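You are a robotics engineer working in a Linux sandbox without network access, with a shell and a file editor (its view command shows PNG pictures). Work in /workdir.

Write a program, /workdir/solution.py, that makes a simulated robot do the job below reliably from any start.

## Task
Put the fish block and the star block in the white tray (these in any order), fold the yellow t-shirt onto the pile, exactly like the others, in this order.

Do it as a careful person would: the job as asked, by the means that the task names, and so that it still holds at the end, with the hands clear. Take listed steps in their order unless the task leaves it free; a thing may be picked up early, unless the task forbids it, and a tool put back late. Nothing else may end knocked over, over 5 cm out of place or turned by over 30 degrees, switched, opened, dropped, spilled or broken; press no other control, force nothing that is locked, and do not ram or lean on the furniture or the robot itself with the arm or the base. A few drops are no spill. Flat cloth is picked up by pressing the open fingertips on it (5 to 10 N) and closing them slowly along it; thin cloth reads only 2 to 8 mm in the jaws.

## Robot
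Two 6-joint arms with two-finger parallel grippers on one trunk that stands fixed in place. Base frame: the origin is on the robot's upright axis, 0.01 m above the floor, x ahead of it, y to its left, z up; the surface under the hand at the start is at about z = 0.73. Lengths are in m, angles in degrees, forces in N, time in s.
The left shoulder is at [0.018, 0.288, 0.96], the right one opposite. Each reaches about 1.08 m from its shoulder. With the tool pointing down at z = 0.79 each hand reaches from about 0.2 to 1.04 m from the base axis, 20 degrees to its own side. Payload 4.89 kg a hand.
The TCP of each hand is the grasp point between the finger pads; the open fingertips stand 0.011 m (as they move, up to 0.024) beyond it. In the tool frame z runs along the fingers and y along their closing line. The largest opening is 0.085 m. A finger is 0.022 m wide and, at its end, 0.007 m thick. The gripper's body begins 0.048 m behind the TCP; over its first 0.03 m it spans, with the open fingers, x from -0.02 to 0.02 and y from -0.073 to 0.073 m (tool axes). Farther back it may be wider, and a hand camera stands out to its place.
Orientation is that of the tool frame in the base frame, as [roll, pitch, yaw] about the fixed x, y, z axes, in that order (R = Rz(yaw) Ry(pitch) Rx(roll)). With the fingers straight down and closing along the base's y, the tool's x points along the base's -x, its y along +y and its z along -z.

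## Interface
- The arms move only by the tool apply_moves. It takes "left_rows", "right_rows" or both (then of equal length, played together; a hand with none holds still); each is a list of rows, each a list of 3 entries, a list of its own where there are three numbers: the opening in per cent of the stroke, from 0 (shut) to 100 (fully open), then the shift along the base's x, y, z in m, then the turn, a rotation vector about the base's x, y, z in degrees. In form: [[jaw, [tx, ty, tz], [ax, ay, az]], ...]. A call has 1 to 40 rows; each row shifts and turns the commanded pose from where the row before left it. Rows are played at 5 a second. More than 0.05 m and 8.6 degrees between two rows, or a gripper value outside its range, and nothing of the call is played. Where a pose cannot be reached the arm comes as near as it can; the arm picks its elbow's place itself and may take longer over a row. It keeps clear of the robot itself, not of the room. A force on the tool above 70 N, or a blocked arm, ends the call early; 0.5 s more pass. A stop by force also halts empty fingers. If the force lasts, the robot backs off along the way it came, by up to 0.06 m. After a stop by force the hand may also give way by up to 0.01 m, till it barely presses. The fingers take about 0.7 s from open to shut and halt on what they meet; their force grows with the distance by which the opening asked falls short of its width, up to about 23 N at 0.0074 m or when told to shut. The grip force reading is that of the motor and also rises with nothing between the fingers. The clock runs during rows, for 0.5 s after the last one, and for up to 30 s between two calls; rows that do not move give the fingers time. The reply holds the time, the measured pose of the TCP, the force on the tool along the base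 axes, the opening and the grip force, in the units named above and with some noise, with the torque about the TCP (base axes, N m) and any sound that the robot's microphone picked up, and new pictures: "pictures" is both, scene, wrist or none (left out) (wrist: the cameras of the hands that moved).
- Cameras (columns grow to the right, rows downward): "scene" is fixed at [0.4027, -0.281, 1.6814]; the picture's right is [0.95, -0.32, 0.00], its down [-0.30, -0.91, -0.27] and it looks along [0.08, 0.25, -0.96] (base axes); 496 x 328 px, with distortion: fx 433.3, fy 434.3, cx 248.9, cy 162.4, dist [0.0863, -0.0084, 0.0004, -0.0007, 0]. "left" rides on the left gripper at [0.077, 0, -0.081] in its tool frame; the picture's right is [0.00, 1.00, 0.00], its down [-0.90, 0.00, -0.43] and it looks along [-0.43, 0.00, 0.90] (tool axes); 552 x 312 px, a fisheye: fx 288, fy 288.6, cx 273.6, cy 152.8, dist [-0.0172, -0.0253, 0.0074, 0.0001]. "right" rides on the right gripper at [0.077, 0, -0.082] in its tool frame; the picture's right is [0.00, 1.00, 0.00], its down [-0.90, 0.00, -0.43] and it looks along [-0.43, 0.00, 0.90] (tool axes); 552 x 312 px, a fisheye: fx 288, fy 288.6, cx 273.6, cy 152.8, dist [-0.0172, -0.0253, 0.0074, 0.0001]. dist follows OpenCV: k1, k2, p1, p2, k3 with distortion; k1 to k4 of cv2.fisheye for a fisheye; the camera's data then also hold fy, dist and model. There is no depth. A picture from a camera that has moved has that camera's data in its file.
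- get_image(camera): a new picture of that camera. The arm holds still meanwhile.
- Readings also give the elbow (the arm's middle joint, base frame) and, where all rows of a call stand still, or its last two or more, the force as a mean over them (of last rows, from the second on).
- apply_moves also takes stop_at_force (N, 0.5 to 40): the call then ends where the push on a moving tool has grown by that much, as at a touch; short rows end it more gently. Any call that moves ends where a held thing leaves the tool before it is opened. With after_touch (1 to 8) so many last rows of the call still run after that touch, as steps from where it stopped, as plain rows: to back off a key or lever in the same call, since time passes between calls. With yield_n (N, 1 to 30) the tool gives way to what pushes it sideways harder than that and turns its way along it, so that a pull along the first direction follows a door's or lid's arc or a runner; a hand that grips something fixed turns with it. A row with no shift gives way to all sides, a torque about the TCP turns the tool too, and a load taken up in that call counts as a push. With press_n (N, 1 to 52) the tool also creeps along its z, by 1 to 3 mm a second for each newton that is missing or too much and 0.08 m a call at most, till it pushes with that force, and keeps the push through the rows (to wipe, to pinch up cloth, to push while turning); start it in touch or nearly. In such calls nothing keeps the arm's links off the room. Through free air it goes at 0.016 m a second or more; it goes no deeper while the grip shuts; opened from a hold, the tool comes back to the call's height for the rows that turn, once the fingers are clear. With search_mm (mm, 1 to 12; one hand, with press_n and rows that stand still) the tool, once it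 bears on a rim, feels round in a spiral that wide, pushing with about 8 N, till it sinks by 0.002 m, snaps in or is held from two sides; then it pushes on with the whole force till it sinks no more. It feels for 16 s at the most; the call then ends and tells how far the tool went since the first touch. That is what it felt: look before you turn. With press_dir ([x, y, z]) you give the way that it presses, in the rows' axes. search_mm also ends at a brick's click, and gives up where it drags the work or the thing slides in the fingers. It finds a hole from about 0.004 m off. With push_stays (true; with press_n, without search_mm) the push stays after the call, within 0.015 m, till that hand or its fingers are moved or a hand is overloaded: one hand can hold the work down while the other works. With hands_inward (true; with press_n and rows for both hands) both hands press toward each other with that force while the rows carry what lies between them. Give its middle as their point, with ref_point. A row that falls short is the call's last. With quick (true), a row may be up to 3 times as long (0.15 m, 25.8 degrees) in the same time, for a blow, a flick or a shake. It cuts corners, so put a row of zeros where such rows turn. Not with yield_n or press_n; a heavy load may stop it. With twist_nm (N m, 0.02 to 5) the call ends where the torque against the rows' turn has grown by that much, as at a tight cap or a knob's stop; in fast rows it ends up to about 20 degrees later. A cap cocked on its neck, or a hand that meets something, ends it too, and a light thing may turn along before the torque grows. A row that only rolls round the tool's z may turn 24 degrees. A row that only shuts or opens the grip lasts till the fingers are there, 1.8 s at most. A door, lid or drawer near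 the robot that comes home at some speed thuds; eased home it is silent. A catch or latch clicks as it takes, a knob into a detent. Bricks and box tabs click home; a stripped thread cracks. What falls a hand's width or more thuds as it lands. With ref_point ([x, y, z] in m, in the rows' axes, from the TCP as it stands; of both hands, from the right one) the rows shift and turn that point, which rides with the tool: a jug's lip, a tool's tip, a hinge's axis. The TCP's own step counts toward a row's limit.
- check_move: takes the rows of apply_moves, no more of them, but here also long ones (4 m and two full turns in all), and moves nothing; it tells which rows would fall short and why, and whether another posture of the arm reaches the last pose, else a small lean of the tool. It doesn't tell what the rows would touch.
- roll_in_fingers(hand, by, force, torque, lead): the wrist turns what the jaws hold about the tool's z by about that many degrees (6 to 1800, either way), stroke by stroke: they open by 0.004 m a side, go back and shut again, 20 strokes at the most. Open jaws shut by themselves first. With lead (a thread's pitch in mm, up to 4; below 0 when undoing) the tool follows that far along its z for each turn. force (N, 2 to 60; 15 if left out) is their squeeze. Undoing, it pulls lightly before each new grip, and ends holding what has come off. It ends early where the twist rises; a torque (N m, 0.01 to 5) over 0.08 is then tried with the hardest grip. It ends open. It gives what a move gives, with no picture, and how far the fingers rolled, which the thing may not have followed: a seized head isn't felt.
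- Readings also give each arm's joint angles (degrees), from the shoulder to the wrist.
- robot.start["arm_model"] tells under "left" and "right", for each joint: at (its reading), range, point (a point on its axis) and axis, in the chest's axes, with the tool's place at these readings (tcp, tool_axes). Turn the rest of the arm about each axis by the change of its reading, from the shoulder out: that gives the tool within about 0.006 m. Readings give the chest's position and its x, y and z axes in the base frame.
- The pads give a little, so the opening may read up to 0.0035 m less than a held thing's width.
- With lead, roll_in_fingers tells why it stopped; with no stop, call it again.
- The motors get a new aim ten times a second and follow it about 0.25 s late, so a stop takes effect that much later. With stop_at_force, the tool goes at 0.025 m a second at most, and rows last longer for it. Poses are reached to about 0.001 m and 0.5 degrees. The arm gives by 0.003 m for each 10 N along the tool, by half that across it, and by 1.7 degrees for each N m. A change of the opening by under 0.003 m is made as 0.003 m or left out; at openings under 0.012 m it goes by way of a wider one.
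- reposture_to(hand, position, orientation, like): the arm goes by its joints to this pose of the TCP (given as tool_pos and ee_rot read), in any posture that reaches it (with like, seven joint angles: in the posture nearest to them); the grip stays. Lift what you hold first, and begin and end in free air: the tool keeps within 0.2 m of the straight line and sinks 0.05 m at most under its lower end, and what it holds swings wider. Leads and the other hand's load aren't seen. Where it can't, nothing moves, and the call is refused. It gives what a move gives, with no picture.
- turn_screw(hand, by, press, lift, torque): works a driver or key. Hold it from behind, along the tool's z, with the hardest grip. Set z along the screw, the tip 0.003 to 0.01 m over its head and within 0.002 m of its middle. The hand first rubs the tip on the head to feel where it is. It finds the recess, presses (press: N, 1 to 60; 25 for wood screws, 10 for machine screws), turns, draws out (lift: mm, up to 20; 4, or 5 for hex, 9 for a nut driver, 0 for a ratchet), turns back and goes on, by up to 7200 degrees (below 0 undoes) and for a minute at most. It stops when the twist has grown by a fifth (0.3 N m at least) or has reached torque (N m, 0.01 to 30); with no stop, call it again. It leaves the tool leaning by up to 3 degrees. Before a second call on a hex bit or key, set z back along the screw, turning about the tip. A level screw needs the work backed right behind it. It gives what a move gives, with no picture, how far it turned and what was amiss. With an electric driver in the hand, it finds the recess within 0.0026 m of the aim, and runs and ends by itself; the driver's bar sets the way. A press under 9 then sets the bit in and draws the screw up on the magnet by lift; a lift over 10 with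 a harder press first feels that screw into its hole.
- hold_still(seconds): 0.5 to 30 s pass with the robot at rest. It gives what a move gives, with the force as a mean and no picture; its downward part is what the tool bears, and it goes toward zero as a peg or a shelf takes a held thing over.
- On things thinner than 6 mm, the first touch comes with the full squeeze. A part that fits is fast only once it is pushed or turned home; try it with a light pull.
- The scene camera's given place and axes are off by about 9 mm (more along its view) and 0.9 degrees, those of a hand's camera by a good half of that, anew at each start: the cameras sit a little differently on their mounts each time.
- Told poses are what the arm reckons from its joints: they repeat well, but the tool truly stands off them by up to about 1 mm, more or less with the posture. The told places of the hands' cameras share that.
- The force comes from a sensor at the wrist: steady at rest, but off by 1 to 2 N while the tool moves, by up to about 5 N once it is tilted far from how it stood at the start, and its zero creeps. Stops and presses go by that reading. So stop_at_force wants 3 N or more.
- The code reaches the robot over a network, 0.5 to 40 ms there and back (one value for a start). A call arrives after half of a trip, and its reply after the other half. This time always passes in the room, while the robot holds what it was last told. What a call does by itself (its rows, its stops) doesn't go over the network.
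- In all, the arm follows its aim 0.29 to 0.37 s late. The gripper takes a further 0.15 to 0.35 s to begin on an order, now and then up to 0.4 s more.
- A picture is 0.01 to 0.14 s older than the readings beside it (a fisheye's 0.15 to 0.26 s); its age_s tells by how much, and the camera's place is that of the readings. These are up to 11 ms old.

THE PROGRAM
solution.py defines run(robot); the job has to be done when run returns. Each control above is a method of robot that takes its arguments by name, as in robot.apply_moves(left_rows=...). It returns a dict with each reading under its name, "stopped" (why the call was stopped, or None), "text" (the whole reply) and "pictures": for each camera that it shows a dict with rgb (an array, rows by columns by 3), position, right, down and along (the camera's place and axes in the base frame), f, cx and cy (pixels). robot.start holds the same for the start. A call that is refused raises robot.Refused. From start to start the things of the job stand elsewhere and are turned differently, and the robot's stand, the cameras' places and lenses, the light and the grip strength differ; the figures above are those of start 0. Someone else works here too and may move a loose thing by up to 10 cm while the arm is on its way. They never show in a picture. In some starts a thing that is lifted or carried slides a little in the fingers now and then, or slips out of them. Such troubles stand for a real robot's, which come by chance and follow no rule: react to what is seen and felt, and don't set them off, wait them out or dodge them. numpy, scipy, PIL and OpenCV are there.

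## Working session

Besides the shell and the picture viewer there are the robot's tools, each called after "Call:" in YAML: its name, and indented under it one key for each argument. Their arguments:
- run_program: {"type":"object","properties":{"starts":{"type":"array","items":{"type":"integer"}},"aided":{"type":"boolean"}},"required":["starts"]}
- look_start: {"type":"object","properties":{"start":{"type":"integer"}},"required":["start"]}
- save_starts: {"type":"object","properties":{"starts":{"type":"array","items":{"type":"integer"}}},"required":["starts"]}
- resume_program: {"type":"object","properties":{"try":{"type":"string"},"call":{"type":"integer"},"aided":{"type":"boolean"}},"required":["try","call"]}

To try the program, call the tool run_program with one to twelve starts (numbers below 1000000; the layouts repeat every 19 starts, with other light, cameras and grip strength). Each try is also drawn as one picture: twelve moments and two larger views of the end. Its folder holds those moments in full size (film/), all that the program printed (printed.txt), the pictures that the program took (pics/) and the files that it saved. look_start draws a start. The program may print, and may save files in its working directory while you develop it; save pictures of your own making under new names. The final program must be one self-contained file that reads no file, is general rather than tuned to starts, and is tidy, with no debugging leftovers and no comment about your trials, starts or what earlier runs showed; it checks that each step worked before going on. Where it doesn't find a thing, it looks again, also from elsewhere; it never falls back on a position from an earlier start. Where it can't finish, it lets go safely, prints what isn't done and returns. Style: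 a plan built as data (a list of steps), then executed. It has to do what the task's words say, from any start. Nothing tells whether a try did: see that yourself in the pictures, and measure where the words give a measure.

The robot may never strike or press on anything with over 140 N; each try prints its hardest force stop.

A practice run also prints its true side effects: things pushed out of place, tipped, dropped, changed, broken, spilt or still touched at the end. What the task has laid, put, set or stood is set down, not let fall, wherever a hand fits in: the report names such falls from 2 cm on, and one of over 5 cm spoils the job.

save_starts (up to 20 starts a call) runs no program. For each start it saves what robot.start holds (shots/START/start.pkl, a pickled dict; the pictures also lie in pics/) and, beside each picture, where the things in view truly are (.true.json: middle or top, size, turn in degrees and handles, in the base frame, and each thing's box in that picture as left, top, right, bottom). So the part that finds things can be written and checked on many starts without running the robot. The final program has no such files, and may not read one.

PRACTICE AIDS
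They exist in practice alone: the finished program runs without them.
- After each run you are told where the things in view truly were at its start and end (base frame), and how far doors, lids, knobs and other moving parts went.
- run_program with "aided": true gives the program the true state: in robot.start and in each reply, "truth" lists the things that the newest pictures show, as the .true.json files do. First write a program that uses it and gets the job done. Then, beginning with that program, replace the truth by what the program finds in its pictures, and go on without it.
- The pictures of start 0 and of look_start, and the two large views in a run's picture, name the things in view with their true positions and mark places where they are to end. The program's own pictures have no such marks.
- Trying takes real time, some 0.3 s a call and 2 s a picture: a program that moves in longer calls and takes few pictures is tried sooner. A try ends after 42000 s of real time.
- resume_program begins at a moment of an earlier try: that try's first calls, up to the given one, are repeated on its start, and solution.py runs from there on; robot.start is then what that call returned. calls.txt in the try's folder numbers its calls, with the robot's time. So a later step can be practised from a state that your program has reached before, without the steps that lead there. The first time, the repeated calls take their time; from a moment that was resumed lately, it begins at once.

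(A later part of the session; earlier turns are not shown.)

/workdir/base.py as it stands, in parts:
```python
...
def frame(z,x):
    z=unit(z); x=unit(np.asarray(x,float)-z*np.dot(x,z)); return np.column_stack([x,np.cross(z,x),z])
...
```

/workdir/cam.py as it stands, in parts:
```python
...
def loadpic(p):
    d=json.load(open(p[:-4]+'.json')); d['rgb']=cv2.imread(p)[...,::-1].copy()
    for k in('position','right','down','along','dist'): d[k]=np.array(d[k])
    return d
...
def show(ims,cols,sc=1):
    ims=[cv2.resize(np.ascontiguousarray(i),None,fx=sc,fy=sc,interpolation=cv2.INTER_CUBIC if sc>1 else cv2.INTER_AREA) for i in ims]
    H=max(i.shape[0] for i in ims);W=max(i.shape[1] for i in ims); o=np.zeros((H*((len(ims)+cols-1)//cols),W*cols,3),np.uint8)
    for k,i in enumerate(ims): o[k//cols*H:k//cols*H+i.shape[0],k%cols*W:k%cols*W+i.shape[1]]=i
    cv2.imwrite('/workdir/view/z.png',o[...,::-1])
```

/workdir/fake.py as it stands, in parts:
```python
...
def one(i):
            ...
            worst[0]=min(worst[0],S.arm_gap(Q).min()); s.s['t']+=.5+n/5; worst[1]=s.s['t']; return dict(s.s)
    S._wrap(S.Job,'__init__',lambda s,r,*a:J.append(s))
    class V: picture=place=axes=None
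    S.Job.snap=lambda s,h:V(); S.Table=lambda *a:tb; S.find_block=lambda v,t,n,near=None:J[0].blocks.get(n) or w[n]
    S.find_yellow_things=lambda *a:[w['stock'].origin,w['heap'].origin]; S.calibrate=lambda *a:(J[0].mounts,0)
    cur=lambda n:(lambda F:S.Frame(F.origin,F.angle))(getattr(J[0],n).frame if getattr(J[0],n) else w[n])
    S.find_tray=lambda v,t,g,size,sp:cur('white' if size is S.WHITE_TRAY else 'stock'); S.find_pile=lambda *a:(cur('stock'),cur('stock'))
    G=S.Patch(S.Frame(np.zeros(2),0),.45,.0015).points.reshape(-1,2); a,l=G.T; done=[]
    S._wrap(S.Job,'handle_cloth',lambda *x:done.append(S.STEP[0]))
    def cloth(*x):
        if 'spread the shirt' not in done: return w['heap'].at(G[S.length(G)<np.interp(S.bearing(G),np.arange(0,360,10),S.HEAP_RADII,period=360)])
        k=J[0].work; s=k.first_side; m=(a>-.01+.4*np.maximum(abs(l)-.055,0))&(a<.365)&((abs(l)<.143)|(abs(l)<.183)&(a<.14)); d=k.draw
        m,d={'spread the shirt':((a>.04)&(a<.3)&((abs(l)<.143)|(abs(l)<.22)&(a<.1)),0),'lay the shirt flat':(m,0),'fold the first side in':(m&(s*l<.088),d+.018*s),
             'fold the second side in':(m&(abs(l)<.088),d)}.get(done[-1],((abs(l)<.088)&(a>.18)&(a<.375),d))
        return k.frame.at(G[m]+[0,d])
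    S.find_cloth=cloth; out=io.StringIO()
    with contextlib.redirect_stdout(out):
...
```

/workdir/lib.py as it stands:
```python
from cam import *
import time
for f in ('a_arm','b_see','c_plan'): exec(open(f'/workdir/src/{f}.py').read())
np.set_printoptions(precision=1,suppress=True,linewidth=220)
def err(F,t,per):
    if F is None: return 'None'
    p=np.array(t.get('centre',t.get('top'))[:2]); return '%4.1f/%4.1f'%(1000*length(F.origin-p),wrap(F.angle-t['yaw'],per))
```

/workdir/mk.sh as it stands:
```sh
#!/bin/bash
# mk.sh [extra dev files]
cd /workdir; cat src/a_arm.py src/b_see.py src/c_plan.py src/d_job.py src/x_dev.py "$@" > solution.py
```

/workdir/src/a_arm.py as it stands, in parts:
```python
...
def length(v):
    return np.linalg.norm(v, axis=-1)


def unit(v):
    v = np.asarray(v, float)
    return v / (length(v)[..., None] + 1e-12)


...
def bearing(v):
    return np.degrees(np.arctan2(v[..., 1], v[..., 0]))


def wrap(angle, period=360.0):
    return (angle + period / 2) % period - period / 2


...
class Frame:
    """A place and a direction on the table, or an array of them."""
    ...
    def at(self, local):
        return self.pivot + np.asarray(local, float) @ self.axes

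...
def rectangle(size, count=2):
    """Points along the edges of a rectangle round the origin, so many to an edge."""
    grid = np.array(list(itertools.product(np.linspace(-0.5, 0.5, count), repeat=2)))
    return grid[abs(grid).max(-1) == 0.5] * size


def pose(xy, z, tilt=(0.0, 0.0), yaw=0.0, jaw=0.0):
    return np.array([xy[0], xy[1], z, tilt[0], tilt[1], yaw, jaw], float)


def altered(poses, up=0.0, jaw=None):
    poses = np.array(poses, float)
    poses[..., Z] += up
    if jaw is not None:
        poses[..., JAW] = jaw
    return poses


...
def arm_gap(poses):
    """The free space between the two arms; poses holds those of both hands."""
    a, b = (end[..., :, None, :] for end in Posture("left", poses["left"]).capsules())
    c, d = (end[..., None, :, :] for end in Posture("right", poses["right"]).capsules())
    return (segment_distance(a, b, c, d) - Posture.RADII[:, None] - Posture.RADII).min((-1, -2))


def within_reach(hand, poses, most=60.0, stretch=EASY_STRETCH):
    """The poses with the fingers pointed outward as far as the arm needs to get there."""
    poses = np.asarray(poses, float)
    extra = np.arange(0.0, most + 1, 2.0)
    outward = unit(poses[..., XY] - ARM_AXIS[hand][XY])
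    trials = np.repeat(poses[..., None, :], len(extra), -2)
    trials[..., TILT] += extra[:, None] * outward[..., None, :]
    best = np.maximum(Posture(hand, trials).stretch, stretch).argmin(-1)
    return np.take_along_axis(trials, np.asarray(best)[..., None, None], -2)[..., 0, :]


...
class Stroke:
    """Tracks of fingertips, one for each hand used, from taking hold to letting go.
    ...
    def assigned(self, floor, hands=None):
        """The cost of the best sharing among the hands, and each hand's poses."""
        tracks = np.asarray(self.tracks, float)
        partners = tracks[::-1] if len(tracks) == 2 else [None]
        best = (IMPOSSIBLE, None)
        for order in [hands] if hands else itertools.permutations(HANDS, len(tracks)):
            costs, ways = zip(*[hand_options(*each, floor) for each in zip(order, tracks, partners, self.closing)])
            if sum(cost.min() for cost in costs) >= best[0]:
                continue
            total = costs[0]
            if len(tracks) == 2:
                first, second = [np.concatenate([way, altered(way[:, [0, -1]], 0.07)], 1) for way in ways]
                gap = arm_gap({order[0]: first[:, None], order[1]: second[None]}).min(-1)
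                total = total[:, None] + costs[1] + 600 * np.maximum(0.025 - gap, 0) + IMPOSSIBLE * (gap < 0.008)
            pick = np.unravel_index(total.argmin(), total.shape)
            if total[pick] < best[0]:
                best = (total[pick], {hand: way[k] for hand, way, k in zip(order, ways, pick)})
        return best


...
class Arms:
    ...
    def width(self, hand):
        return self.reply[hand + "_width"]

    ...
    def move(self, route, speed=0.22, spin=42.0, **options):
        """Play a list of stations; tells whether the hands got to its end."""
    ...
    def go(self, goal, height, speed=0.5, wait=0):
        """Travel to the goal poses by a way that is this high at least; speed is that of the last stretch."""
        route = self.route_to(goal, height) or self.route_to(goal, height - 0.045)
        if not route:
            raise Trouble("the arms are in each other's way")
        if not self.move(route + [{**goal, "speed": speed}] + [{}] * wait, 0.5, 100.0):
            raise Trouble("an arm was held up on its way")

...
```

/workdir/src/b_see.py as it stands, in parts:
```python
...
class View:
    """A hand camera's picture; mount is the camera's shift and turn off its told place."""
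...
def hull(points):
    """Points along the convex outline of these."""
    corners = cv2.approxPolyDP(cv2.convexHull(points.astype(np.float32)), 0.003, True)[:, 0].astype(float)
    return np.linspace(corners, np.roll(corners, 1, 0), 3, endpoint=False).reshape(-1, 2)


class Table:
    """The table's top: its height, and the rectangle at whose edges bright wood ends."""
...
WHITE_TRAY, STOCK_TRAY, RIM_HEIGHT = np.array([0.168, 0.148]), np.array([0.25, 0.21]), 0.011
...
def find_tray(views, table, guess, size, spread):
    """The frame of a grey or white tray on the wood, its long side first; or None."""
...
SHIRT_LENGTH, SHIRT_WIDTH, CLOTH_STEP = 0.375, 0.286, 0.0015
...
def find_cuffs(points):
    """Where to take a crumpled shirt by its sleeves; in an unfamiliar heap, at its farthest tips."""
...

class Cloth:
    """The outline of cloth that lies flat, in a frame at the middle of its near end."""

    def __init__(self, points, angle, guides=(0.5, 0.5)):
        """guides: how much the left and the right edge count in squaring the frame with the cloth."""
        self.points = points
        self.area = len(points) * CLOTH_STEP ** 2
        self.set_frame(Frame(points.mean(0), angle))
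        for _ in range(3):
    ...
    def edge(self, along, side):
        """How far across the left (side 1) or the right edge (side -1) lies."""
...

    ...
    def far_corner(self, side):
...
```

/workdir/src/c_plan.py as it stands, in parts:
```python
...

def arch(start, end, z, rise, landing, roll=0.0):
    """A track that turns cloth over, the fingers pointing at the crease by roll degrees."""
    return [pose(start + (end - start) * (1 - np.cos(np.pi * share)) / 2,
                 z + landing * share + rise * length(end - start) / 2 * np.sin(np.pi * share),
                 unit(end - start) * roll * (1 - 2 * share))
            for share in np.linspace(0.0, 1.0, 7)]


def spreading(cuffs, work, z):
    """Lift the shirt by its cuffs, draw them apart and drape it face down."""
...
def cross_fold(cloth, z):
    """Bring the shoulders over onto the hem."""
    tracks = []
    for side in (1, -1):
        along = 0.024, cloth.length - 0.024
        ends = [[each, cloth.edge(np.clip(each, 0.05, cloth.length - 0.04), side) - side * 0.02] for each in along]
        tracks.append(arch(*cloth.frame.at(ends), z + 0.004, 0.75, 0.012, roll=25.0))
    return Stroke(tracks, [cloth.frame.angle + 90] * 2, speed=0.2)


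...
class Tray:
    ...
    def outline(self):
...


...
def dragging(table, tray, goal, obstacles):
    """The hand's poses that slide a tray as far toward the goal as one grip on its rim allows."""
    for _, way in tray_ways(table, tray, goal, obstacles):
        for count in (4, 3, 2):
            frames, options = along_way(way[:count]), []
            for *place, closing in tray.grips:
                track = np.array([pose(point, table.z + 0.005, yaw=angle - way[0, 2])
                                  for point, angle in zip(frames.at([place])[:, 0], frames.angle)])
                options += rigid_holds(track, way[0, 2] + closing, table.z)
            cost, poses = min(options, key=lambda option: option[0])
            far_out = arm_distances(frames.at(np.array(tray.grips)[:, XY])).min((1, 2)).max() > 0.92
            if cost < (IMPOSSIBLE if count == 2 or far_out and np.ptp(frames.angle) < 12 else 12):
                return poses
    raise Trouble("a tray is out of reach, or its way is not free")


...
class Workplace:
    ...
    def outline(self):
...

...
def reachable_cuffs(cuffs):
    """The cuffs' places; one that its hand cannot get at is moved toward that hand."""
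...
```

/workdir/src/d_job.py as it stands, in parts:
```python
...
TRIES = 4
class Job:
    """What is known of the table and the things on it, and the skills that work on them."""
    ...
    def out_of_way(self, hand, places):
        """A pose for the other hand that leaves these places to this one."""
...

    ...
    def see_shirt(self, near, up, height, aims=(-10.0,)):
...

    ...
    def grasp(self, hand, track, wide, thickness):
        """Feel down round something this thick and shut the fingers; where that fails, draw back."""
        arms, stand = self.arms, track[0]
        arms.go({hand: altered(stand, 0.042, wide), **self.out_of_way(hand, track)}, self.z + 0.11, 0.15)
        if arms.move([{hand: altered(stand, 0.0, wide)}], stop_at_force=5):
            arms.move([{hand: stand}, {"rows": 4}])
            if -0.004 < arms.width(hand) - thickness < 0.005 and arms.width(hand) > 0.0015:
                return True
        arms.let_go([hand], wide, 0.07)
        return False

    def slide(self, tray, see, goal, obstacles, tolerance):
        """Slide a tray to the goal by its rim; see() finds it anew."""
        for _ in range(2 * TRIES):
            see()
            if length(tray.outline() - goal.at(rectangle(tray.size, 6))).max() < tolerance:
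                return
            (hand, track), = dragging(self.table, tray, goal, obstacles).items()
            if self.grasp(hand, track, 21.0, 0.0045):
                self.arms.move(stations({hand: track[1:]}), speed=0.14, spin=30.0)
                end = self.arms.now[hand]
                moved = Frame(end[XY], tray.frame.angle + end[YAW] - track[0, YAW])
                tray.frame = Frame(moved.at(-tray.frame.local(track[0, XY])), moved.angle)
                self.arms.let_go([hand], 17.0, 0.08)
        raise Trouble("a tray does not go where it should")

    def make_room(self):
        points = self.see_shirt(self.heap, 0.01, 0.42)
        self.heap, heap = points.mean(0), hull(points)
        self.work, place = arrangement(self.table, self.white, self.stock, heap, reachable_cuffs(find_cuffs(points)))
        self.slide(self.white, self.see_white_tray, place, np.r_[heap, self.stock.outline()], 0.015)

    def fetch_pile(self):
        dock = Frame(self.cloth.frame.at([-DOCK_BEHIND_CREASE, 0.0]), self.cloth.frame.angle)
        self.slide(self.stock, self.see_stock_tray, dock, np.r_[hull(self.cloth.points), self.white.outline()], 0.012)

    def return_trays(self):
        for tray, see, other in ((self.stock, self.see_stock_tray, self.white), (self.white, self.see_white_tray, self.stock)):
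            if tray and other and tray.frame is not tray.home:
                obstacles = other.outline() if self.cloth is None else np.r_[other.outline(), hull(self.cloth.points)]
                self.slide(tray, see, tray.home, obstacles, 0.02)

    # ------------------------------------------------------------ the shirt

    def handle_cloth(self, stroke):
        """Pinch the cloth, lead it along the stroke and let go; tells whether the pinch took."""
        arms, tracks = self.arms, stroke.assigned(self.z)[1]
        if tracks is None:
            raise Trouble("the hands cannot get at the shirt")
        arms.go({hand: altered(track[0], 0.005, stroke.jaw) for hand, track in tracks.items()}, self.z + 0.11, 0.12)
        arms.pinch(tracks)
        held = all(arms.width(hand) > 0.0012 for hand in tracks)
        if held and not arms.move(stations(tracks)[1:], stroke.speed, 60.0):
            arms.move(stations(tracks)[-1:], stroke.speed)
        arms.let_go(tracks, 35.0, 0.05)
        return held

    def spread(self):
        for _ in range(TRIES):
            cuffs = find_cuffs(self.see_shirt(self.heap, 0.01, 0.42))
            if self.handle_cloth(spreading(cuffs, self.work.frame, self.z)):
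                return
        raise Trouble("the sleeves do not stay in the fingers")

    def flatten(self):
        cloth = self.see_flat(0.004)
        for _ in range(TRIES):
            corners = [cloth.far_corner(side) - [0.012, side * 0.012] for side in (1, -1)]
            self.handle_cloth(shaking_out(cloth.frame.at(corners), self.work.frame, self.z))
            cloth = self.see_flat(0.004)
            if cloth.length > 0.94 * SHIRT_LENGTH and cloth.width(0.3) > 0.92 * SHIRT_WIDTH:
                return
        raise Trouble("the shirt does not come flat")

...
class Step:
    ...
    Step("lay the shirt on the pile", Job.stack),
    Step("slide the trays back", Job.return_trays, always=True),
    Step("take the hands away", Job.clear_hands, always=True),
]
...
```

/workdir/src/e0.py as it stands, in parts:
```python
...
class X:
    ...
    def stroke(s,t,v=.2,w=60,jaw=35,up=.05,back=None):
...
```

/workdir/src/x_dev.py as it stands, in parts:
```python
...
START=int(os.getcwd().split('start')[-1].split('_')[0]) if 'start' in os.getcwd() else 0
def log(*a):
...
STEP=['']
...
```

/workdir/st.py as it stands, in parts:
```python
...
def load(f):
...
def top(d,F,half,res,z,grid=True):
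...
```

View /workdir/view/z.png

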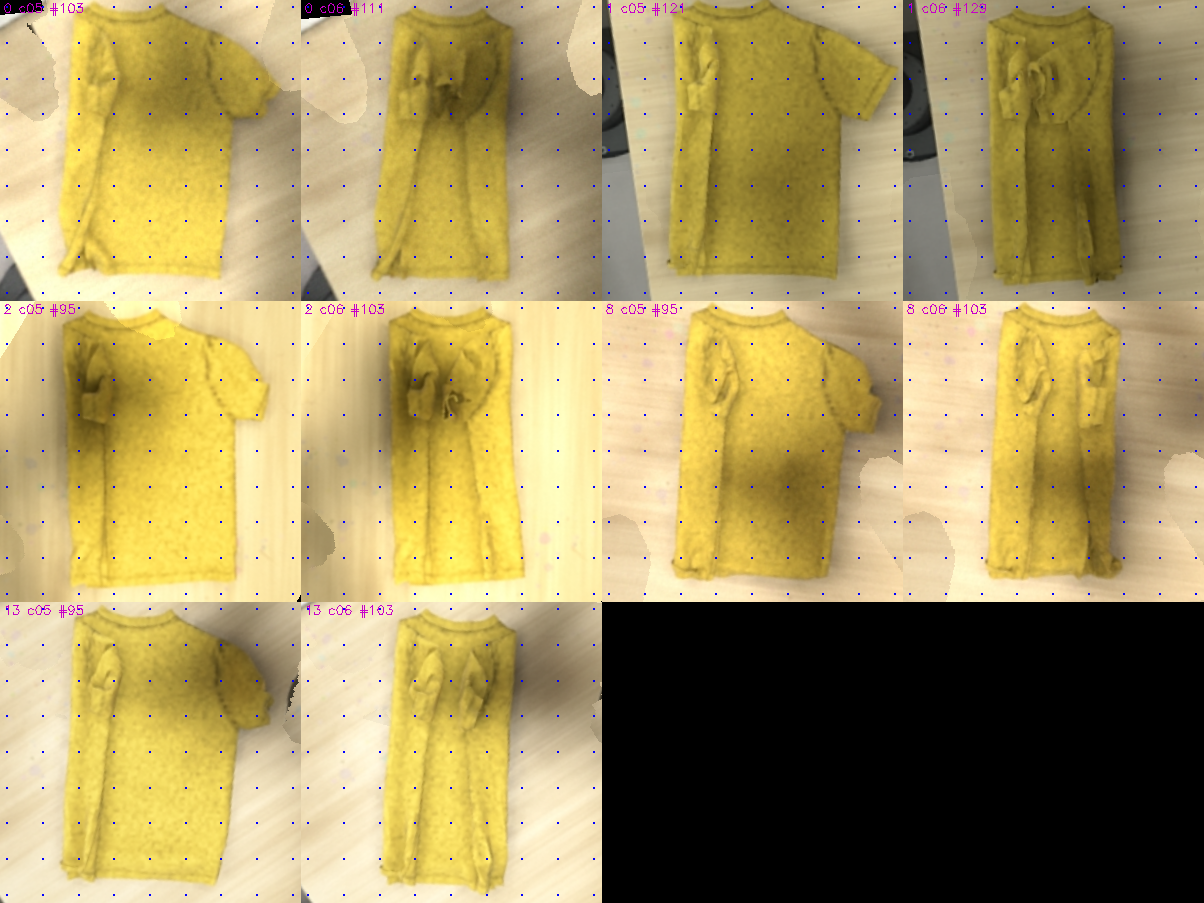

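```bash
cd /workdir && ls runs/024_start2/pics | grep png | tail -22 | tr '\n' ' '; cat > t6.py <<'E'
from st import *
d=load('runs/024_start2/c08.pkl'); tb=Table.__new__(Table); tb.z=d['z']; tb.normals,tb.offsets=d['table']
np.set_printoptions(precision=3)
print(d['trays'][1])
fs=sorted(glob.glob('runs/024_start2/pics/*right.png'))[-16:]
ims=[]
for a,b in zip(fs[::2],fs[1::2]):
    V=[View(loadpic(f),d['mounts']['right']) for f in (a,b)]
    F=find_tray(V,tb,d['trays'][1][0],STOCK_TRAY,.1); print(a[-14:],F)
    if F: 
        im,p=top(dict(V=V),Frame(*d['trays'][1][:2]),.2,.0015,tb.z+.005); ims.append(im)
show(ims,4)
E
python t6.py; grep -n "stopped" -B1 runs/024_start*/log.txt | cut -c1-260 | head -50
```

```text
165_right.png 167_right.png 169_right.png 171_right.png 178_right.png 180_right.png 182_right.png 184_right.png 192_right.png 194_right.png 202_right.png 204_right.png 212_right.png 214_right.png 222_right.png 224_right.png 232_right.png 234_right.png 242_right.png 244_right.png 252_right.png 254_right.png (array([ 1.197, -0.031]), np.float64(246.0), array([ 0.789, -0.041]), np.float64(154.5))
/182_right.png None
/192_right.png None
/202_right.png Frame(origin=array([ 1.2  , -0.044]), angle=np.float64(-18.0))
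/212_right.png None
/222_right.png Frame(origin=array([ 1.189, -0.04 ]), angle=np.float64(-17.5))
/232_right.png None
/242_right.png Frame(origin=array([ 1.189, -0.04 ]), angle=np.float64(-17.5))
/252_right.png None
runs/024_start0/log.txt-13-#11 t=12.5 real 3 stop_at_force r [ 0.63  -0.47   0.754] F [0.2, 0.2, 1.6] w 0.0
runs/024_start0/log.txt:14:ODD ["stopped in row 15 (right hand): the force on the tool changed by as much as was asked; the commanded pose now lies on the row's line, as far along as the tool got"]
--
runs/024_start0/log.txt-50-#43 t=56.5 real 3 stop_at_force l [ 0.661 -0.132  0.763] F [0.3, -0.3, 0.9] w 0.0461
runs/024_start0/log.txt:51:ODD ["stopped in row 1 (left hand): the force on the tool changed by as much as was asked; the commanded pose now lies on the row's line, as far along as the tool got"]
--
runs/024_start0/log.txt-149-#123 t=230.2 real 3 stop_at_force r [ 0.933 -0.62   0.759] F [-0.2, 0.0, 0.8] w 0.018
runs/024_start0/log.txt:150:ODD ["stopped in row 1 (right hand): the force on the tool changed by as much as was asked; the commanded pose now lies on the row's line, as far along as the tool got"]
--
runs/024_start0/log.txt-185-#155 t=285.2 real 19 stop_at_force r [ 0.671 -0.249  0.766] F [0.1, -0.6, 0.8] w 0.0171
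runs/024_start0/log.txt:186:ODD ["stopped in row 1 (right hand): the force on the tool changed by as much as was asked; the commanded pose now lies on the row's line, as far along as the tool got"]
--
runs/024_start0/log.txt-204-#173 t=316.4 real 3 stop_at_force l [0.783 0.045 0.759] F [0.1, 0.3, 1.3] w 0.0183
runs/024_start0/log.txt:205:ODD ["stopped in row 1 (left hand): the force on the tool changed by as much as was asked; the commanded pose now lies on the row's line, as far along as the tool got"]
--
runs/024_start1/log.txt-13-#11 t=12.2 real 3 stop_at_force l [0.61  0.41  0.764] F [-0.7, -1.0, 1.7] w 0.0
runs/024_start1/log.txt:14:ODD ["stopped in row 12 (left hand): the force on the tool changed by as much as was asked; the commanded pose now lies on the row's line, as far along as the tool got"]
--
runs/024_start1/log.txt-73-#64 t=106.5 real 3 stop_at_force l [0.798 0.083 0.774] F [-0.8, -0.4, 2.7] w 0.0179
runs/024_start1/log.txt:74:ODD ["stopped in row 1 (left hand): the force on the tool changed by as much as was asked; the commanded pose now lies on the row's line, as far along as the tool got"]
--
runs/024_start1/log.txt-206-#177 t=347.5 real 2 stop_at_force r [ 1.037 -0.081  0.776] F [-1.5, 1.2, 0.9] w 0.0179
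runs/024_start1/log.txt:207:ODD ["stopped in row 1 (right hand): the force on the tool changed by as much as was asked; the commanded pose now lies on the row's line, as far along as the tool got"]
--
runs/024_start13/log.txt-13-#11 t=12.0 real 3 stop_at_force r [ 0.61 -0.35  0.76] F [-0.3, 0.2, 1.2] w 0.0
runs/024_start13/log.txt:14:ODD ["stopped in row 13 (right hand): the force on the tool changed by as much as was asked; the commanded pose now lies on the row's line, as far along as the tool got"]
--
runs/024_start13/log.txt-168-#140 t=265.9 real 29 stop_at_force r [ 0.656 -0.152  0.764] F [0.2, -0.5, 1.3] w 0.0176
runs/024_start13/log.txt:169:ODD ["stopped in row 1 (right hand): the force on the tool changed by as much as was asked; the commanded pose now lies on the row's line, as far along as the tool got"]
--
runs/024_start13/log.txt-187-#158 t=297.5 real 3 stop_at_force l [0.813 0.166 0.764] F [-0.3, 0.4, 0.7] w 0.018
runs/024_start13/log.txt:188:ODD ["stopped in row 1 (left hand): the force on the tool changed by as much as was asked; the commanded pose now lies on the row's line, as far along as the tool got"]
--
runs/024_start2/log.txt-13-#11 t=12.1 real 4 stop_at_force r [ 0.73  -0.19   0.756] F [-0.1, 0.1, 1.0] w 0.0
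runs/024_start2/log.txt:14:ODD ["stopped in row 14 (right hand): the force on the tool changed by as much as was asked; the commanded pose now lies on the row's line, as far along as the tool got"]
--
runs/024_start2/log.txt-149-#124 t=225.1 real 3 stop_at_force r [ 0.914 -0.145  0.76 ] F [0.2, 0.2, 0.9] w 0.0183
runs/024_start2/log.txt:150:ODD ["stopped in row 1 (right hand): the force on the tool changed by as much as was asked; the commanded pose now lies on the row's line, as far along as the tool got"]
--
runs/024_start5/log.txt-13-#11 t=12.8 real 4 stop_at_force l [0.61  0.41  0.755] F [0.5, -0.7, 0.8] w 0.0
runs/024_start5/log.txt:14:ODD ["stopped in row 14 (left hand): the force on the tool changed by as much as was asked; the commanded pose now lies on the row's line, as far along as the tool got"]
--
runs/024_start8/log.txt-13-#11 t=12.3 real 4 stop_at_force l [0.61  0.39  0.755] F [0.0, -0.1, 1.6] w 0.0
runs/024_start8/log.txt:14:ODD ["stopped in row 14 (left hand): the force on the tool changed by as much as was asked; the commanded pose now lies on the row's line, as far along as the tool got"]
--
runs/024_start8/log.txt-140-#115 t=216.8 real 3 stop_at_force l [0.921 0.433 0.759] F [-0.3, 1.0, 1.9] w 0.0177
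runs/024_start8/log.txt:141:ODD ["stopped in row 1 (left hand): the force on the tool changed by as much as was asked; the commanded pose now lies on the row's line, as far along as the tool got"]
--
runs/024_start8/log.txt-176-#147 t=272.4 real 29 stop_at_force l [0.494 0.303 0.76 ] F [-1.1, 0.6, 2.5] w 0.0181
runs/024_start8/log.txt:177:ODD ["stopped in row 1 (left hand): the force on the tool changed by as much as was asked; the commanded pose now lies on the row's line, as far along as the tool got"]
```

View /workdir/view/z.png

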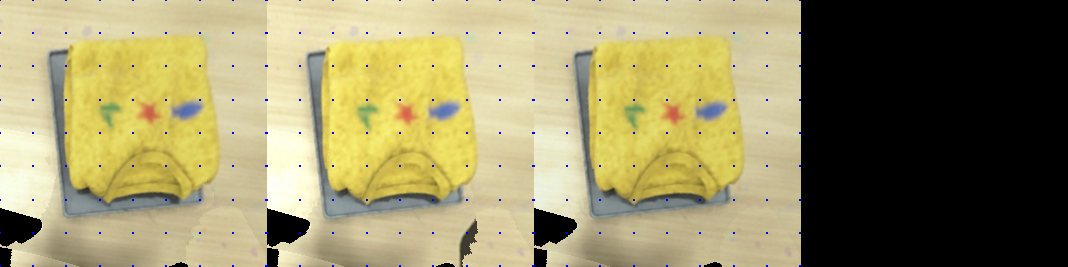

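```bash
cd /workdir && for a in "0 150 162" "1 58 72" "1 174 184"; do set -- $a; echo; grep -v ODD runs/024_start$1/log.txt | sed -n "/^#$2 /,/^#$3 /p" | cut -c1-150; done; python - <<'E'
import pickle,numpy as np
np.set_printoptions(precision=4,suppress=True)
for s in (0,1):
    for c in (1,2,8):
        d=pickle.load(open(f'/workdir/runs/024_start{s}/c0{c}.pkl','rb')); print(s,c,d['n'],d['z'],d['trays'],[(k,v['centre'],v['yaw']) for k,v in d['T'].items() if 'tray' in k])
    print(d['mounts'])
E
head -5 runs/024_start1/calls.txt; sed -n 58,66p runs/024_start1/calls.txt
```

```text
#150 t=278.0 real 1 quick l [0.449 0.401 0.95 ] F [-0.2, 0.4, 0.3] w 0.0299 r [ 0.772 -0.096  0.981] F [0.2, 0.3, 0.5] w 0.0853
#151 picture right
#152 t=279.5 real 1 quick l [0.449 0.401 0.95 ] F [0.0, 0.1, 0.4] w 0.0299 r [ 0.776 -0.062  0.999] F [-0.1, -0.5, 0.0] w 0.0853
#153 picture right
#154 t=283.0 real 3 quick l [0.449 0.401 0.95 ] F [0.2, 0.2, 0.0] w 0.0299 r [ 0.67  -0.25   0.798] F [0.3, -0.4, 0.6] w 0.0177
#155 t=285.2 real 19 stop_at_force r [ 0.671 -0.249  0.766] F [0.1, -0.6, 0.8] w 0.0171
#156 t=287.1 real 22 r [ 0.67  -0.25   0.835] F [0.2, -0.4, -0.3] w 0.0177
#157 t=288.9 real 2 quick l [0.449 0.401 0.95 ] F [-0.2, 0.5, -0.1] w 0.0299 r [ 0.783 -0.176  0.984] F [1.8, -0.3, -0.4] w 0.0847
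#158 picture right
#159 t=290.4 real 1 quick l [0.449 0.401 0.95 ] F [0.2, 0.3, 0.0] w 0.0299 r [ 0.795 -0.209  1.003] F [0.8, 0.1, -0.1] w 0.0847
#160 picture right
#161 t=292.4 real 2 quick l [0.449 0.401 0.95 ] F [0.0, 0.1, 0.0] w 0.0299 r [ 0.669 -0.247  0.8  ] F [0.0, -0.2, 0.6] w 0.018
#162 t=294.7 real 18 stop_at_force r [ 0.669 -0.247  0.759] F [0.3, -0.9, 0.1] w 0.018

#58 picture left
STEP make room for folding cpu 5
#59 t=85.0 real 2 quick l [0.45 0.4  0.95] F [-0.3, 0.1, -0.6] w 0.0847 r [ 0.827 -0.209  1.061] F [-0.9, -0.9, 0.8] w 0.0847
#60 picture right
#61 t=101.1 real 12 quick l [0.784 0.05  0.94 ] F [-0.4, -0.5, -1.1] w 0.0847 r [ 0.45  -0.399  0.951] F [-0.4, 0.2, 0.4] w 0.0847
#62 picture left
#63 t=103.8 real 2 quick l [0.798 0.083 0.814] F [-0.5, -0.3, 2.0] w 0.0179 r [ 0.45  -0.399  0.951] F [-0.3, 0.1, 0.5] w 0.0847
#64 t=106.5 real 3 stop_at_force l [0.798 0.083 0.774] F [-0.8, -0.4, 2.7] w 0.0179
#65 t=108.4 real 2 l [0.798 0.084 0.844] F [-0.2, 0.0, 1.9] w 0.0179
#66 t=110.5 real 2 quick l [0.756 0.004 0.941] F [-0.7, -0.6, -0.1] w 0.0851 r [ 0.45  -0.413  0.951] F [0.0, -0.2, 0.5] w 0.0847
#67 picture left
#68 t=113.0 real 2 quick l [0.798 0.084 0.815] F [0.0, -0.7, 1.4] w 0.0175 r [ 0.45  -0.399  0.951] F [0.0, -0.2, 0.3] w 0.0847
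#69 t=115.4 real 2 stop_at_force l [0.798 0.084 0.774] F [-0.3, -0.5, 2.9] w 0.0175
#70 t=117.1 real 2 l [0.798 0.084 0.772] F [-0.3, -1.5, 5.4] w 0.0049
#71 t=120.2 real 5 l [1.032 0.112 0.772] F [-2.5, 0.9, 5.0] w 0.0049
#72 t=122.1 real 2 l [1.033 0.11  0.853] F [-0.7, -0.4, 1.9] w 0.0148

#174 t=341.3 real 3 quick l [0.451 0.402 0.951] F [-0.8, -0.4, 0.3] w 0.0847 r [ 0.958 -0.069  0.934] F [-1.1, 0.4, 0.3] w 0.0851
#175 picture right
#176 t=345.0 real 3 quick l [0.451 0.411 0.951] F [-1.1, -0.6, 0.2] w 0.0847 r [ 1.037 -0.082  0.81 ] F [-1.5, 1.9, 0.8] w 0.0179
#177 t=347.5 real 2 stop_at_force r [ 1.037 -0.081  0.776] F [-1.5, 1.2, 0.9] w 0.0179
#178 t=349.4 real 2 r [ 1.037 -0.082  0.846] F [-1.4, 1.9, 0.3] w 0.0179
#179 t=352.5 real 3 quick l [0.451 0.402 0.951] F [-0.5, -0.6, 0.1] w 0.0847 r [ 0.94  -0.019  0.938] F [0.0, 1.3, 0.4] w 0.0851
#180 picture right
#181 t=355.8 real 3 quick l [0.451 0.411 0.951] F [-0.5, -0.3, 0.5] w 0.0847 r [ 1.038 -0.082  0.814] F [-1.3, 1.9, 0.6] w 0.0182
#182 t=358.2 real 2 stop_at_force r [ 1.038 -0.082  0.773] F [-0.7, 2.1, 1.7] w 0.0179
#183 t=359.9 real 2 r [ 1.037 -0.082  0.771] F [-1.7, 1.4, 1.6] w 0.0049
#184 t=364.2 real 7 r [ 0.761 -0.015  0.772] F [1.3, 1.2, 4.0] w 0.0046
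1 1.9 s apply_moves
2 1.9 s get_image
3 2.0 s get_image
4 3.7 s apply_moves
5 3.7 s get_image
58 82.2 s get_image
59 85.0 s apply_moves
60 85.0 s get_image
61 101.1 s apply_moves
62 101.1 s get_image
63 103.8 s apply_moves
64 106.5 s apply_moves
65 108.4 s apply_moves
66 110.5 s apply_movesTraceback (most recent call last):
  File "<stdin>", line 5, in <module>
KeyError: 'centre'
```

```bash
cd /workdir && cat t4.py; OMP_NUM_THREADS=1 python t4.py 6 22 10 3 48 2
```

```text
from lib import *
from multiprocessing import Pool
import sys
W=pickle.load(open('worlds.pkl','rb'))
def world(i,z=.74):
    w={n:Frame(*v) for n,v in W[i].items()}; tb=Table.__new__(Table); tb.z=z; T=w['table']
    tb.patch=Patch(Frame(np.array([0.7, 0.0]), 0.0), 1.25, 0.005); tb.normals=heading(T.angle+np.arange(4)*90.); tb.offsets=tb.normals@T.origin-[0,0,1.2,.81]
    return w,tb
def px(p): return np.int32(np.round(np.stack([(1.0-p[...,1])/.0065,(1.5-p[...,0])/.0065],-1)))
def one(i):
    w,tb=world(i); t0=time.time(); im=np.full((215,307,3),255,'u1'); poly=lambda P,c:cv2.polylines(im,[cv2.convexHull(px(P))],True,c)
    poly(w['table'].at(rectangle([1.2,.81])+[.6,.405]),(0,0,0)); cv2.putText(im,str(i),(3,15),0,.6,(255,0,0),2); o=[i]
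    white=Tray(WHITE_TRAY,w['white'],w['white'],[]); stock=Tray(STOCK_TRAY,w['stock'],w['stock'],STOCK_GRIPS); B={n:w[n] for n in BLOCK_COLOURS}
    heap=w['heap'].at(heading(np.arange(0,360,10))*HEAP_RADII[:,None]); cuffs=reachable_cuffs(w['heap'].at(HEAP_CUFFS))
    for P in(heap,white.outline(),stock.outline()): poly(P,(120,120,120))
    try:
        for n in('fish','star'):
            (h,t),=stowing(B[n],white.frame,[B[m] for m in B if m!=n],tb.z).items(); B[n]=Frame(t[-1,XY],white.frame.angle)
        white.grips=free_grips(white.frame,B.values())
        wp,park=arrangement(tb,white,stock,heap,cuffs); work=wp.frame; o+=[(100*work.origin).round(),work.angle,wp.draw,'effort %.0f'%wp.effort(cuffs,tb.z),'%.0fs'%(time.time()-t0)]
        poly(wp.outline(),(220,180,0)); poly(park.at(rectangle(WHITE_TRAY)),(0,0,255))
        def dr(tr,goal,obs,c):
            for k in range(5):
                if length(tr.frame.origin-goal.origin)<.003 and abs(wrap(tr.frame.angle-goal.angle))<1: break
                (h,t),=dragging(tb,tr,goal,obs).items(); g=tr.frame.local(t[0,XY]); a=tr.frame.angle+t[-1,YAW]-t[0,YAW]; tr.frame=Frame(Frame(t[-1,XY],a).at(-g),a)
                cv2.polylines(im,[px(t)],False,c); o.append('%s%.0f/%.0f'%(h[0],length(t[0,TILT]),t[-1,YAW]-t[0,YAW]))
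            o.append('|')
        dr(white,park,np.r_[heap,stock.outline()],(0,0,255)); dock=wp.dock(); poly(dock.at(rectangle(STOCK_TRAY)),(255,0,0))
        dr(stock,dock,np.r_[white.outline(),work.at(rectangle([.195,.176],5)+[.28,wp.draw])],(255,0,0)); dr(stock,stock.home,white.outline(),(0,180,0)); dr(white,white.home,stock.outline(),(0,200,200))
    except Trouble as e: o.append(str(e))
    return im,o
if __name__=='__main__':
    R=Pool(2).map(one,[int(a) for a in sys.argv[1:]] or list(W),1)
    for im,o in R: print(*o)
    show([r[0] for r in R],5)
6 [66.  0.] -105.0 0.0 effort 66 14s r0/0 | r4/-52 | r4/52 | r0/0 |
22 [ 44. -12.] 0.0 0.04 effort 41 11s r0/0 | r2/107 | r0/-107 | r0/0 |
10 [50. 12.] -45.0 0.0 effort 47 14s l4/0 | l0/-7 | l0/7 | l6/0 |
3 there is no room on the table where both hands can fold
48 [76. 36.] -75.0 -0.08 effort 155 7s l0/0 | a tray is out of reach, or its way is not free
2 [80. -8.] 150.0 0.0 effort 54 15s l0/0 | r42/0 r0/-96 | r4/96 r38/0 | l0/0 |
```

View /workdir/view/z.png

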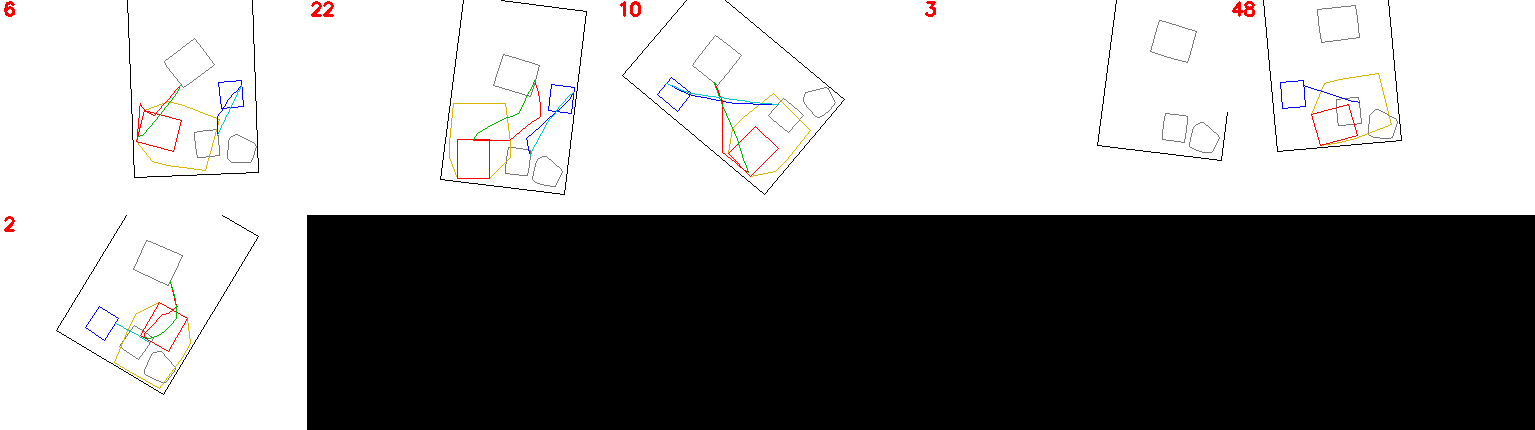

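```bash
cd /workdir
python - <<'E'
import re
def sub(f,a,b,n=1):
    s=open(f).read(); assert s.count(a)>=1,(f,a); open(f,'w').write(s.replace(a,b) if n==0 else s.replace(a,b,n))
A,B,C,D=['src/%s.py'%x for x in('a_arm','b_see','c_plan','d_job')]
sub(A,'''            pick = np.unravel_index(total.argmin(), total.shape)
            if total[pick] < best[0]:
                best = (total[pick], {hand: way[k] for hand, way, k in zip(order, ways, pick)})
        return best
''','''            for pick in zip(*np.unravel_index(total.argsort(None)[:20], total.shape)):
                poses = {hand: way[k] for hand, way, k in zip(order, ways, pick)}
                if total[pick] < best[0] and keep_apart(poses):
                    best = (total[pick], poses)
        return best
''')
sub(A,'''def within_reach(''','''def keep_apart(tracks):
    """Whether the arms stay clear of each other all the way along these tracks."""
    between = {hand: np.linspace(track[:-1], track[1:], 5) for hand, track in tracks.items()}
    return len(tracks) == 1 or arm_gap(between).min() > 0.008


def within_reach(''')
sub(B,'''class Cloth:''','''def tips_near(points, cuffs):
    """The tips of the cloth that lie next to where its cuffs were left."""
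    beyond = cuffs + 0.06 * unit(cuffs - cuffs[::-1])
    tips = points[length(points - beyond[:, None]).argmin(-1)]
    return np.array([points[length(points - tip) < 0.02].mean(0) for tip in tips])


class Cloth:''')
sub(C,'''def arch(start, end, z, rise, landing, roll=0.0):
    """A track that turns cloth over, the fingers pointing at the crease by roll degrees."""
    return [pose(start + (end - start) * (1 - np.cos(np.pi * share)) / 2,
                 z + landing * share + rise * length(end - start) / 2 * np.sin(np.pi * share),
                 unit(end - start) * roll * (1 - 2 * share))
            for share in np.linspace(0.0, 1.0, 7)]
''','''def arch(start, end, z, rise, landing, rolls=(0.0, 0.0)):
    """A track that turns cloth over; rolls: by how many degrees the fingers point at the crease, first and last."""
    return [pose(start + (end - start) * (1 - np.cos(np.pi * share)) / 2,
                 z + landing * share + rise * length(end - start) / 2 * np.sin(np.pi * share),
                 unit(end - start) * (rolls[0] - share * sum(rolls)))
            for share in np.linspace(0.0, 1.0, 7)]


def drawing_out(cuff, place, z):
    """Take one cuff of the crumpled shirt to another place."""
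    return Stroke([arch(cuff, place, z, 0.9, 0.008)], [bearing(place - cuff) + np.array([45, 90, 135])])
''')
sub(D,'''        if arms.move([{hand: altered(stand, 0.0, wide)}], stop_at_force=5):
            arms.move([{hand: stand}, {"rows": 4}])
''','''        arms.move([{hand: altered(stand, 0.0, wide)}], stop_at_force=5)
        if arms.now[hand][Z] < stand[Z] + 0.003:
            arms.move([{hand: stand}, {"rows": 4}])
''')
sub(C,'table.z + 0.005, yaw=angle','table.z + 0.0055, yaw=angle')
sub(D,'''        """Slide a tray to the goal by its rim; see() finds it anew."""
        for _ in range(2 * TRIES):
            see()
            if length(tray.outline() - goal.at(rectangle(tray.size, 6))).max() < tolerance:
                return
''','''        """Slide a tray to the goal by its rim; see() finds it anew; tolerance: in place and in angle."""
        for _ in range(2 * TRIES):
            see()
            misses = length(tray.frame.origin - goal.origin), abs(wrap(tray.frame.angle - goal.angle))
            if np.less(misses, tolerance).all():
                return
''')
sub(D,'self.stock.outline()], 0.015)','self.stock.outline()], (0.015, 10))')
sub(D,'self.white.outline()], 0.012)','self.white.outline()], (0.012, 4))')
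s=open(D).read()
a=s.index('    def return_trays'); b=s.index('    # ------------------------------------------------------------ the shirt')
s=s[:a]+'''    def slide_home(self, tray, see, other):
        if tray and other and tray.frame is not tray.home:
            obstacles = other.outline() if self.cloth is None else np.r_[other.outline(), hull(self.cloth.points)]
            self.slide(tray, see, tray.home, obstacles, (0.02, 12))

    def return_pile(self):
        self.slide_home(self.stock, self.see_stock_tray, self.white)

    def return_white_tray(self):
        self.slide_home(self.white, self.see_white_tray, self.stock)

'''+s[b:]
open(D,'w').write(s)
sub(D,'''    Step("slide the trays back", Job.return_trays, always=True),
''','''    Step("slide the pile back", Job.return_pile, always=True),
    Step("slide the white tray back", Job.return_white_tray, always=True),
''')
sub(D,'''        arms.go({hand: altered(track[0], 0.005, stroke.jaw) for hand, track in tracks.items()}, self.z + 0.11, 0.12)
''','''        ready = {hand: altered(track[0], 0.005, stroke.jaw) for hand, track in tracks.items()}
        arms.go({**self.out_of_way(*next(iter(tracks.items()))), **ready}, self.z + 0.11, 0.12)
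''')
sub(D,'''        for _ in range(TRIES):
            cuffs = find_cuffs(self.see_shirt(self.heap, 0.01, 0.42))
            if self.handle_cloth(spreading(cuffs, self.work.frame, self.z)):
                return
''','''        cuffs = find_cuffs(self.see_shirt(self.heap, 0.01, 0.42))
        for _ in range(TRIES + 1):
            places = reachable_cuffs(cuffs)
            far = length(places - cuffs).argmax()
            if length(places - cuffs)[far] > 0:
                if self.handle_cloth(drawing_out(cuffs[far], places[far], self.z)):
                    cuffs = places
            elif self.handle_cloth(spreading(cuffs, self.work.frame, self.z)):
                return
            cuffs = tips_near(self.see_shirt(cuffs.mean(0), 0.01, 0.42, (2.0, -22.0)), cuffs)
''')
sub(D,'if cloth.length > 0.94 * SHIRT_LENGTH and cloth.width(0.3) > 0.92 * SHIRT_WIDTH:','if cloth.length > 0.94 * SHIRT_LENGTH and cloth.area > 0.96 * SHIRT_LENGTH * SHIRT_WIDTH:')
E
cat > src/v1.py <<'E'

SV=[(30,0.0,0),(30,0.0,30),(45,.008,30),(30,.004,30)]
def side_fold(cloth, side, crease, z, draw=0.0):
    jaw,inset,roll=SV[(START+2*(side>0))%4]
    tracks = []
    for along,taper in ((0.1,0.0), (cloth.far_corner(side)[0] - 0.016,0.005)):
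        hold = side * cloth.edge(min(along, cloth.length - 0.03), side) - inset
        start, drawn, end = cloth.frame.at([[along, side * across] for across in
                                            (hold, hold + draw, 2 * (crease + 0.016*jaw/45-taper) - hold + draw)])
        tracks.append([pose(start, z)] + arch(drawn, end, z + 0.004, 0.9, 0.005,(0,roll)))
    if 'side' in STEP[0]: log('INFO side',side,jaw,inset,roll)
    return Stroke(tracks, [cloth.frame.angle + 90] * 2,jaw=jaw)
def cross_fold(cloth, z):
    tracks = []; Q=START//4%2
    for side in (1, -1):
        across=[cloth.edge(each, side) - side * 0.02 for each in (0.05, cloth.length - 0.04)]
        across[1]=side*(cloth.width(.05)/2-.02)
        first=cloth.end(across[0],-1)+.004 if Q else .02
        tracks.append(arch(*cloth.frame.at(np.c_[[first,cloth.length-first-(.022 if Q else 0)],across]), z + 0.004, 0.75, 0.012, (10,30) if Q else (25,25)))
    if 'across' in STEP[0]: log('INFO cross',Q)
    return Stroke(tracks, [cloth.frame.angle + 90*(not Q)] * 2, speed=0.2,jaw=36 if Q else 45)
E
sed -i 's/0.012, roll=25.0))/0.012, (25.0, 25.0)))/' src/c_plan.py
sed -i "s/S._wrap(S.Job,'handle_cloth',lambda \*x:done.append(S.STEP\[0\]))/S._wrap(S.Job,'handle_cloth',lambda s,r,k:len(k.tracks)>1 and done.append(S.STEP[0])); S.tips_near=lambda p,c:c/" fake.py
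./mk.sh src/v1.py; time OMP_NUM_THREADS=1 python fake.py
```

```text
0 gap 0.020 t 229 
1 gap 0.011 t 236 
2 gap 0.020 t 252 
3 gap 0.214 t 70 Not done: make room for folding: there is no room on the table where both hands can fold.
4 gap 0.024 t 235 
5 gap 0.008 t 230 
6 gap 0.023 t 239 
7 gap 0.030 t 230 
8 gap 0.018 t 226 
9 gap 0.012 t 236 
10 gap 0.020 t 246 
11 gap 0.020 t 232 
12 gap 0.024 t 228 
13 gap 0.050 t 223 
14 gap 0.021 t 226 
15 gap 0.050 t 226 
16 gap 0.020 t 230 
17 gap 0.014 t 239 
18 gap 0.020 t 227 
40 gap 0.020 t 238 
48 gap 0.009 t 178 Not done: slide the pile near: a tray is out of reach, or its way is not free.
64 gap 0.013 t 257 
72 gap 0.017 t 239 
22 gap 0.050 t 245 
29 gap 0.015 t 180 Not done: slide the pile near: a tray is out of reach, or its way is not free.
real	3m10.044s
user	5m49.772s
sys	0m18.622s
```

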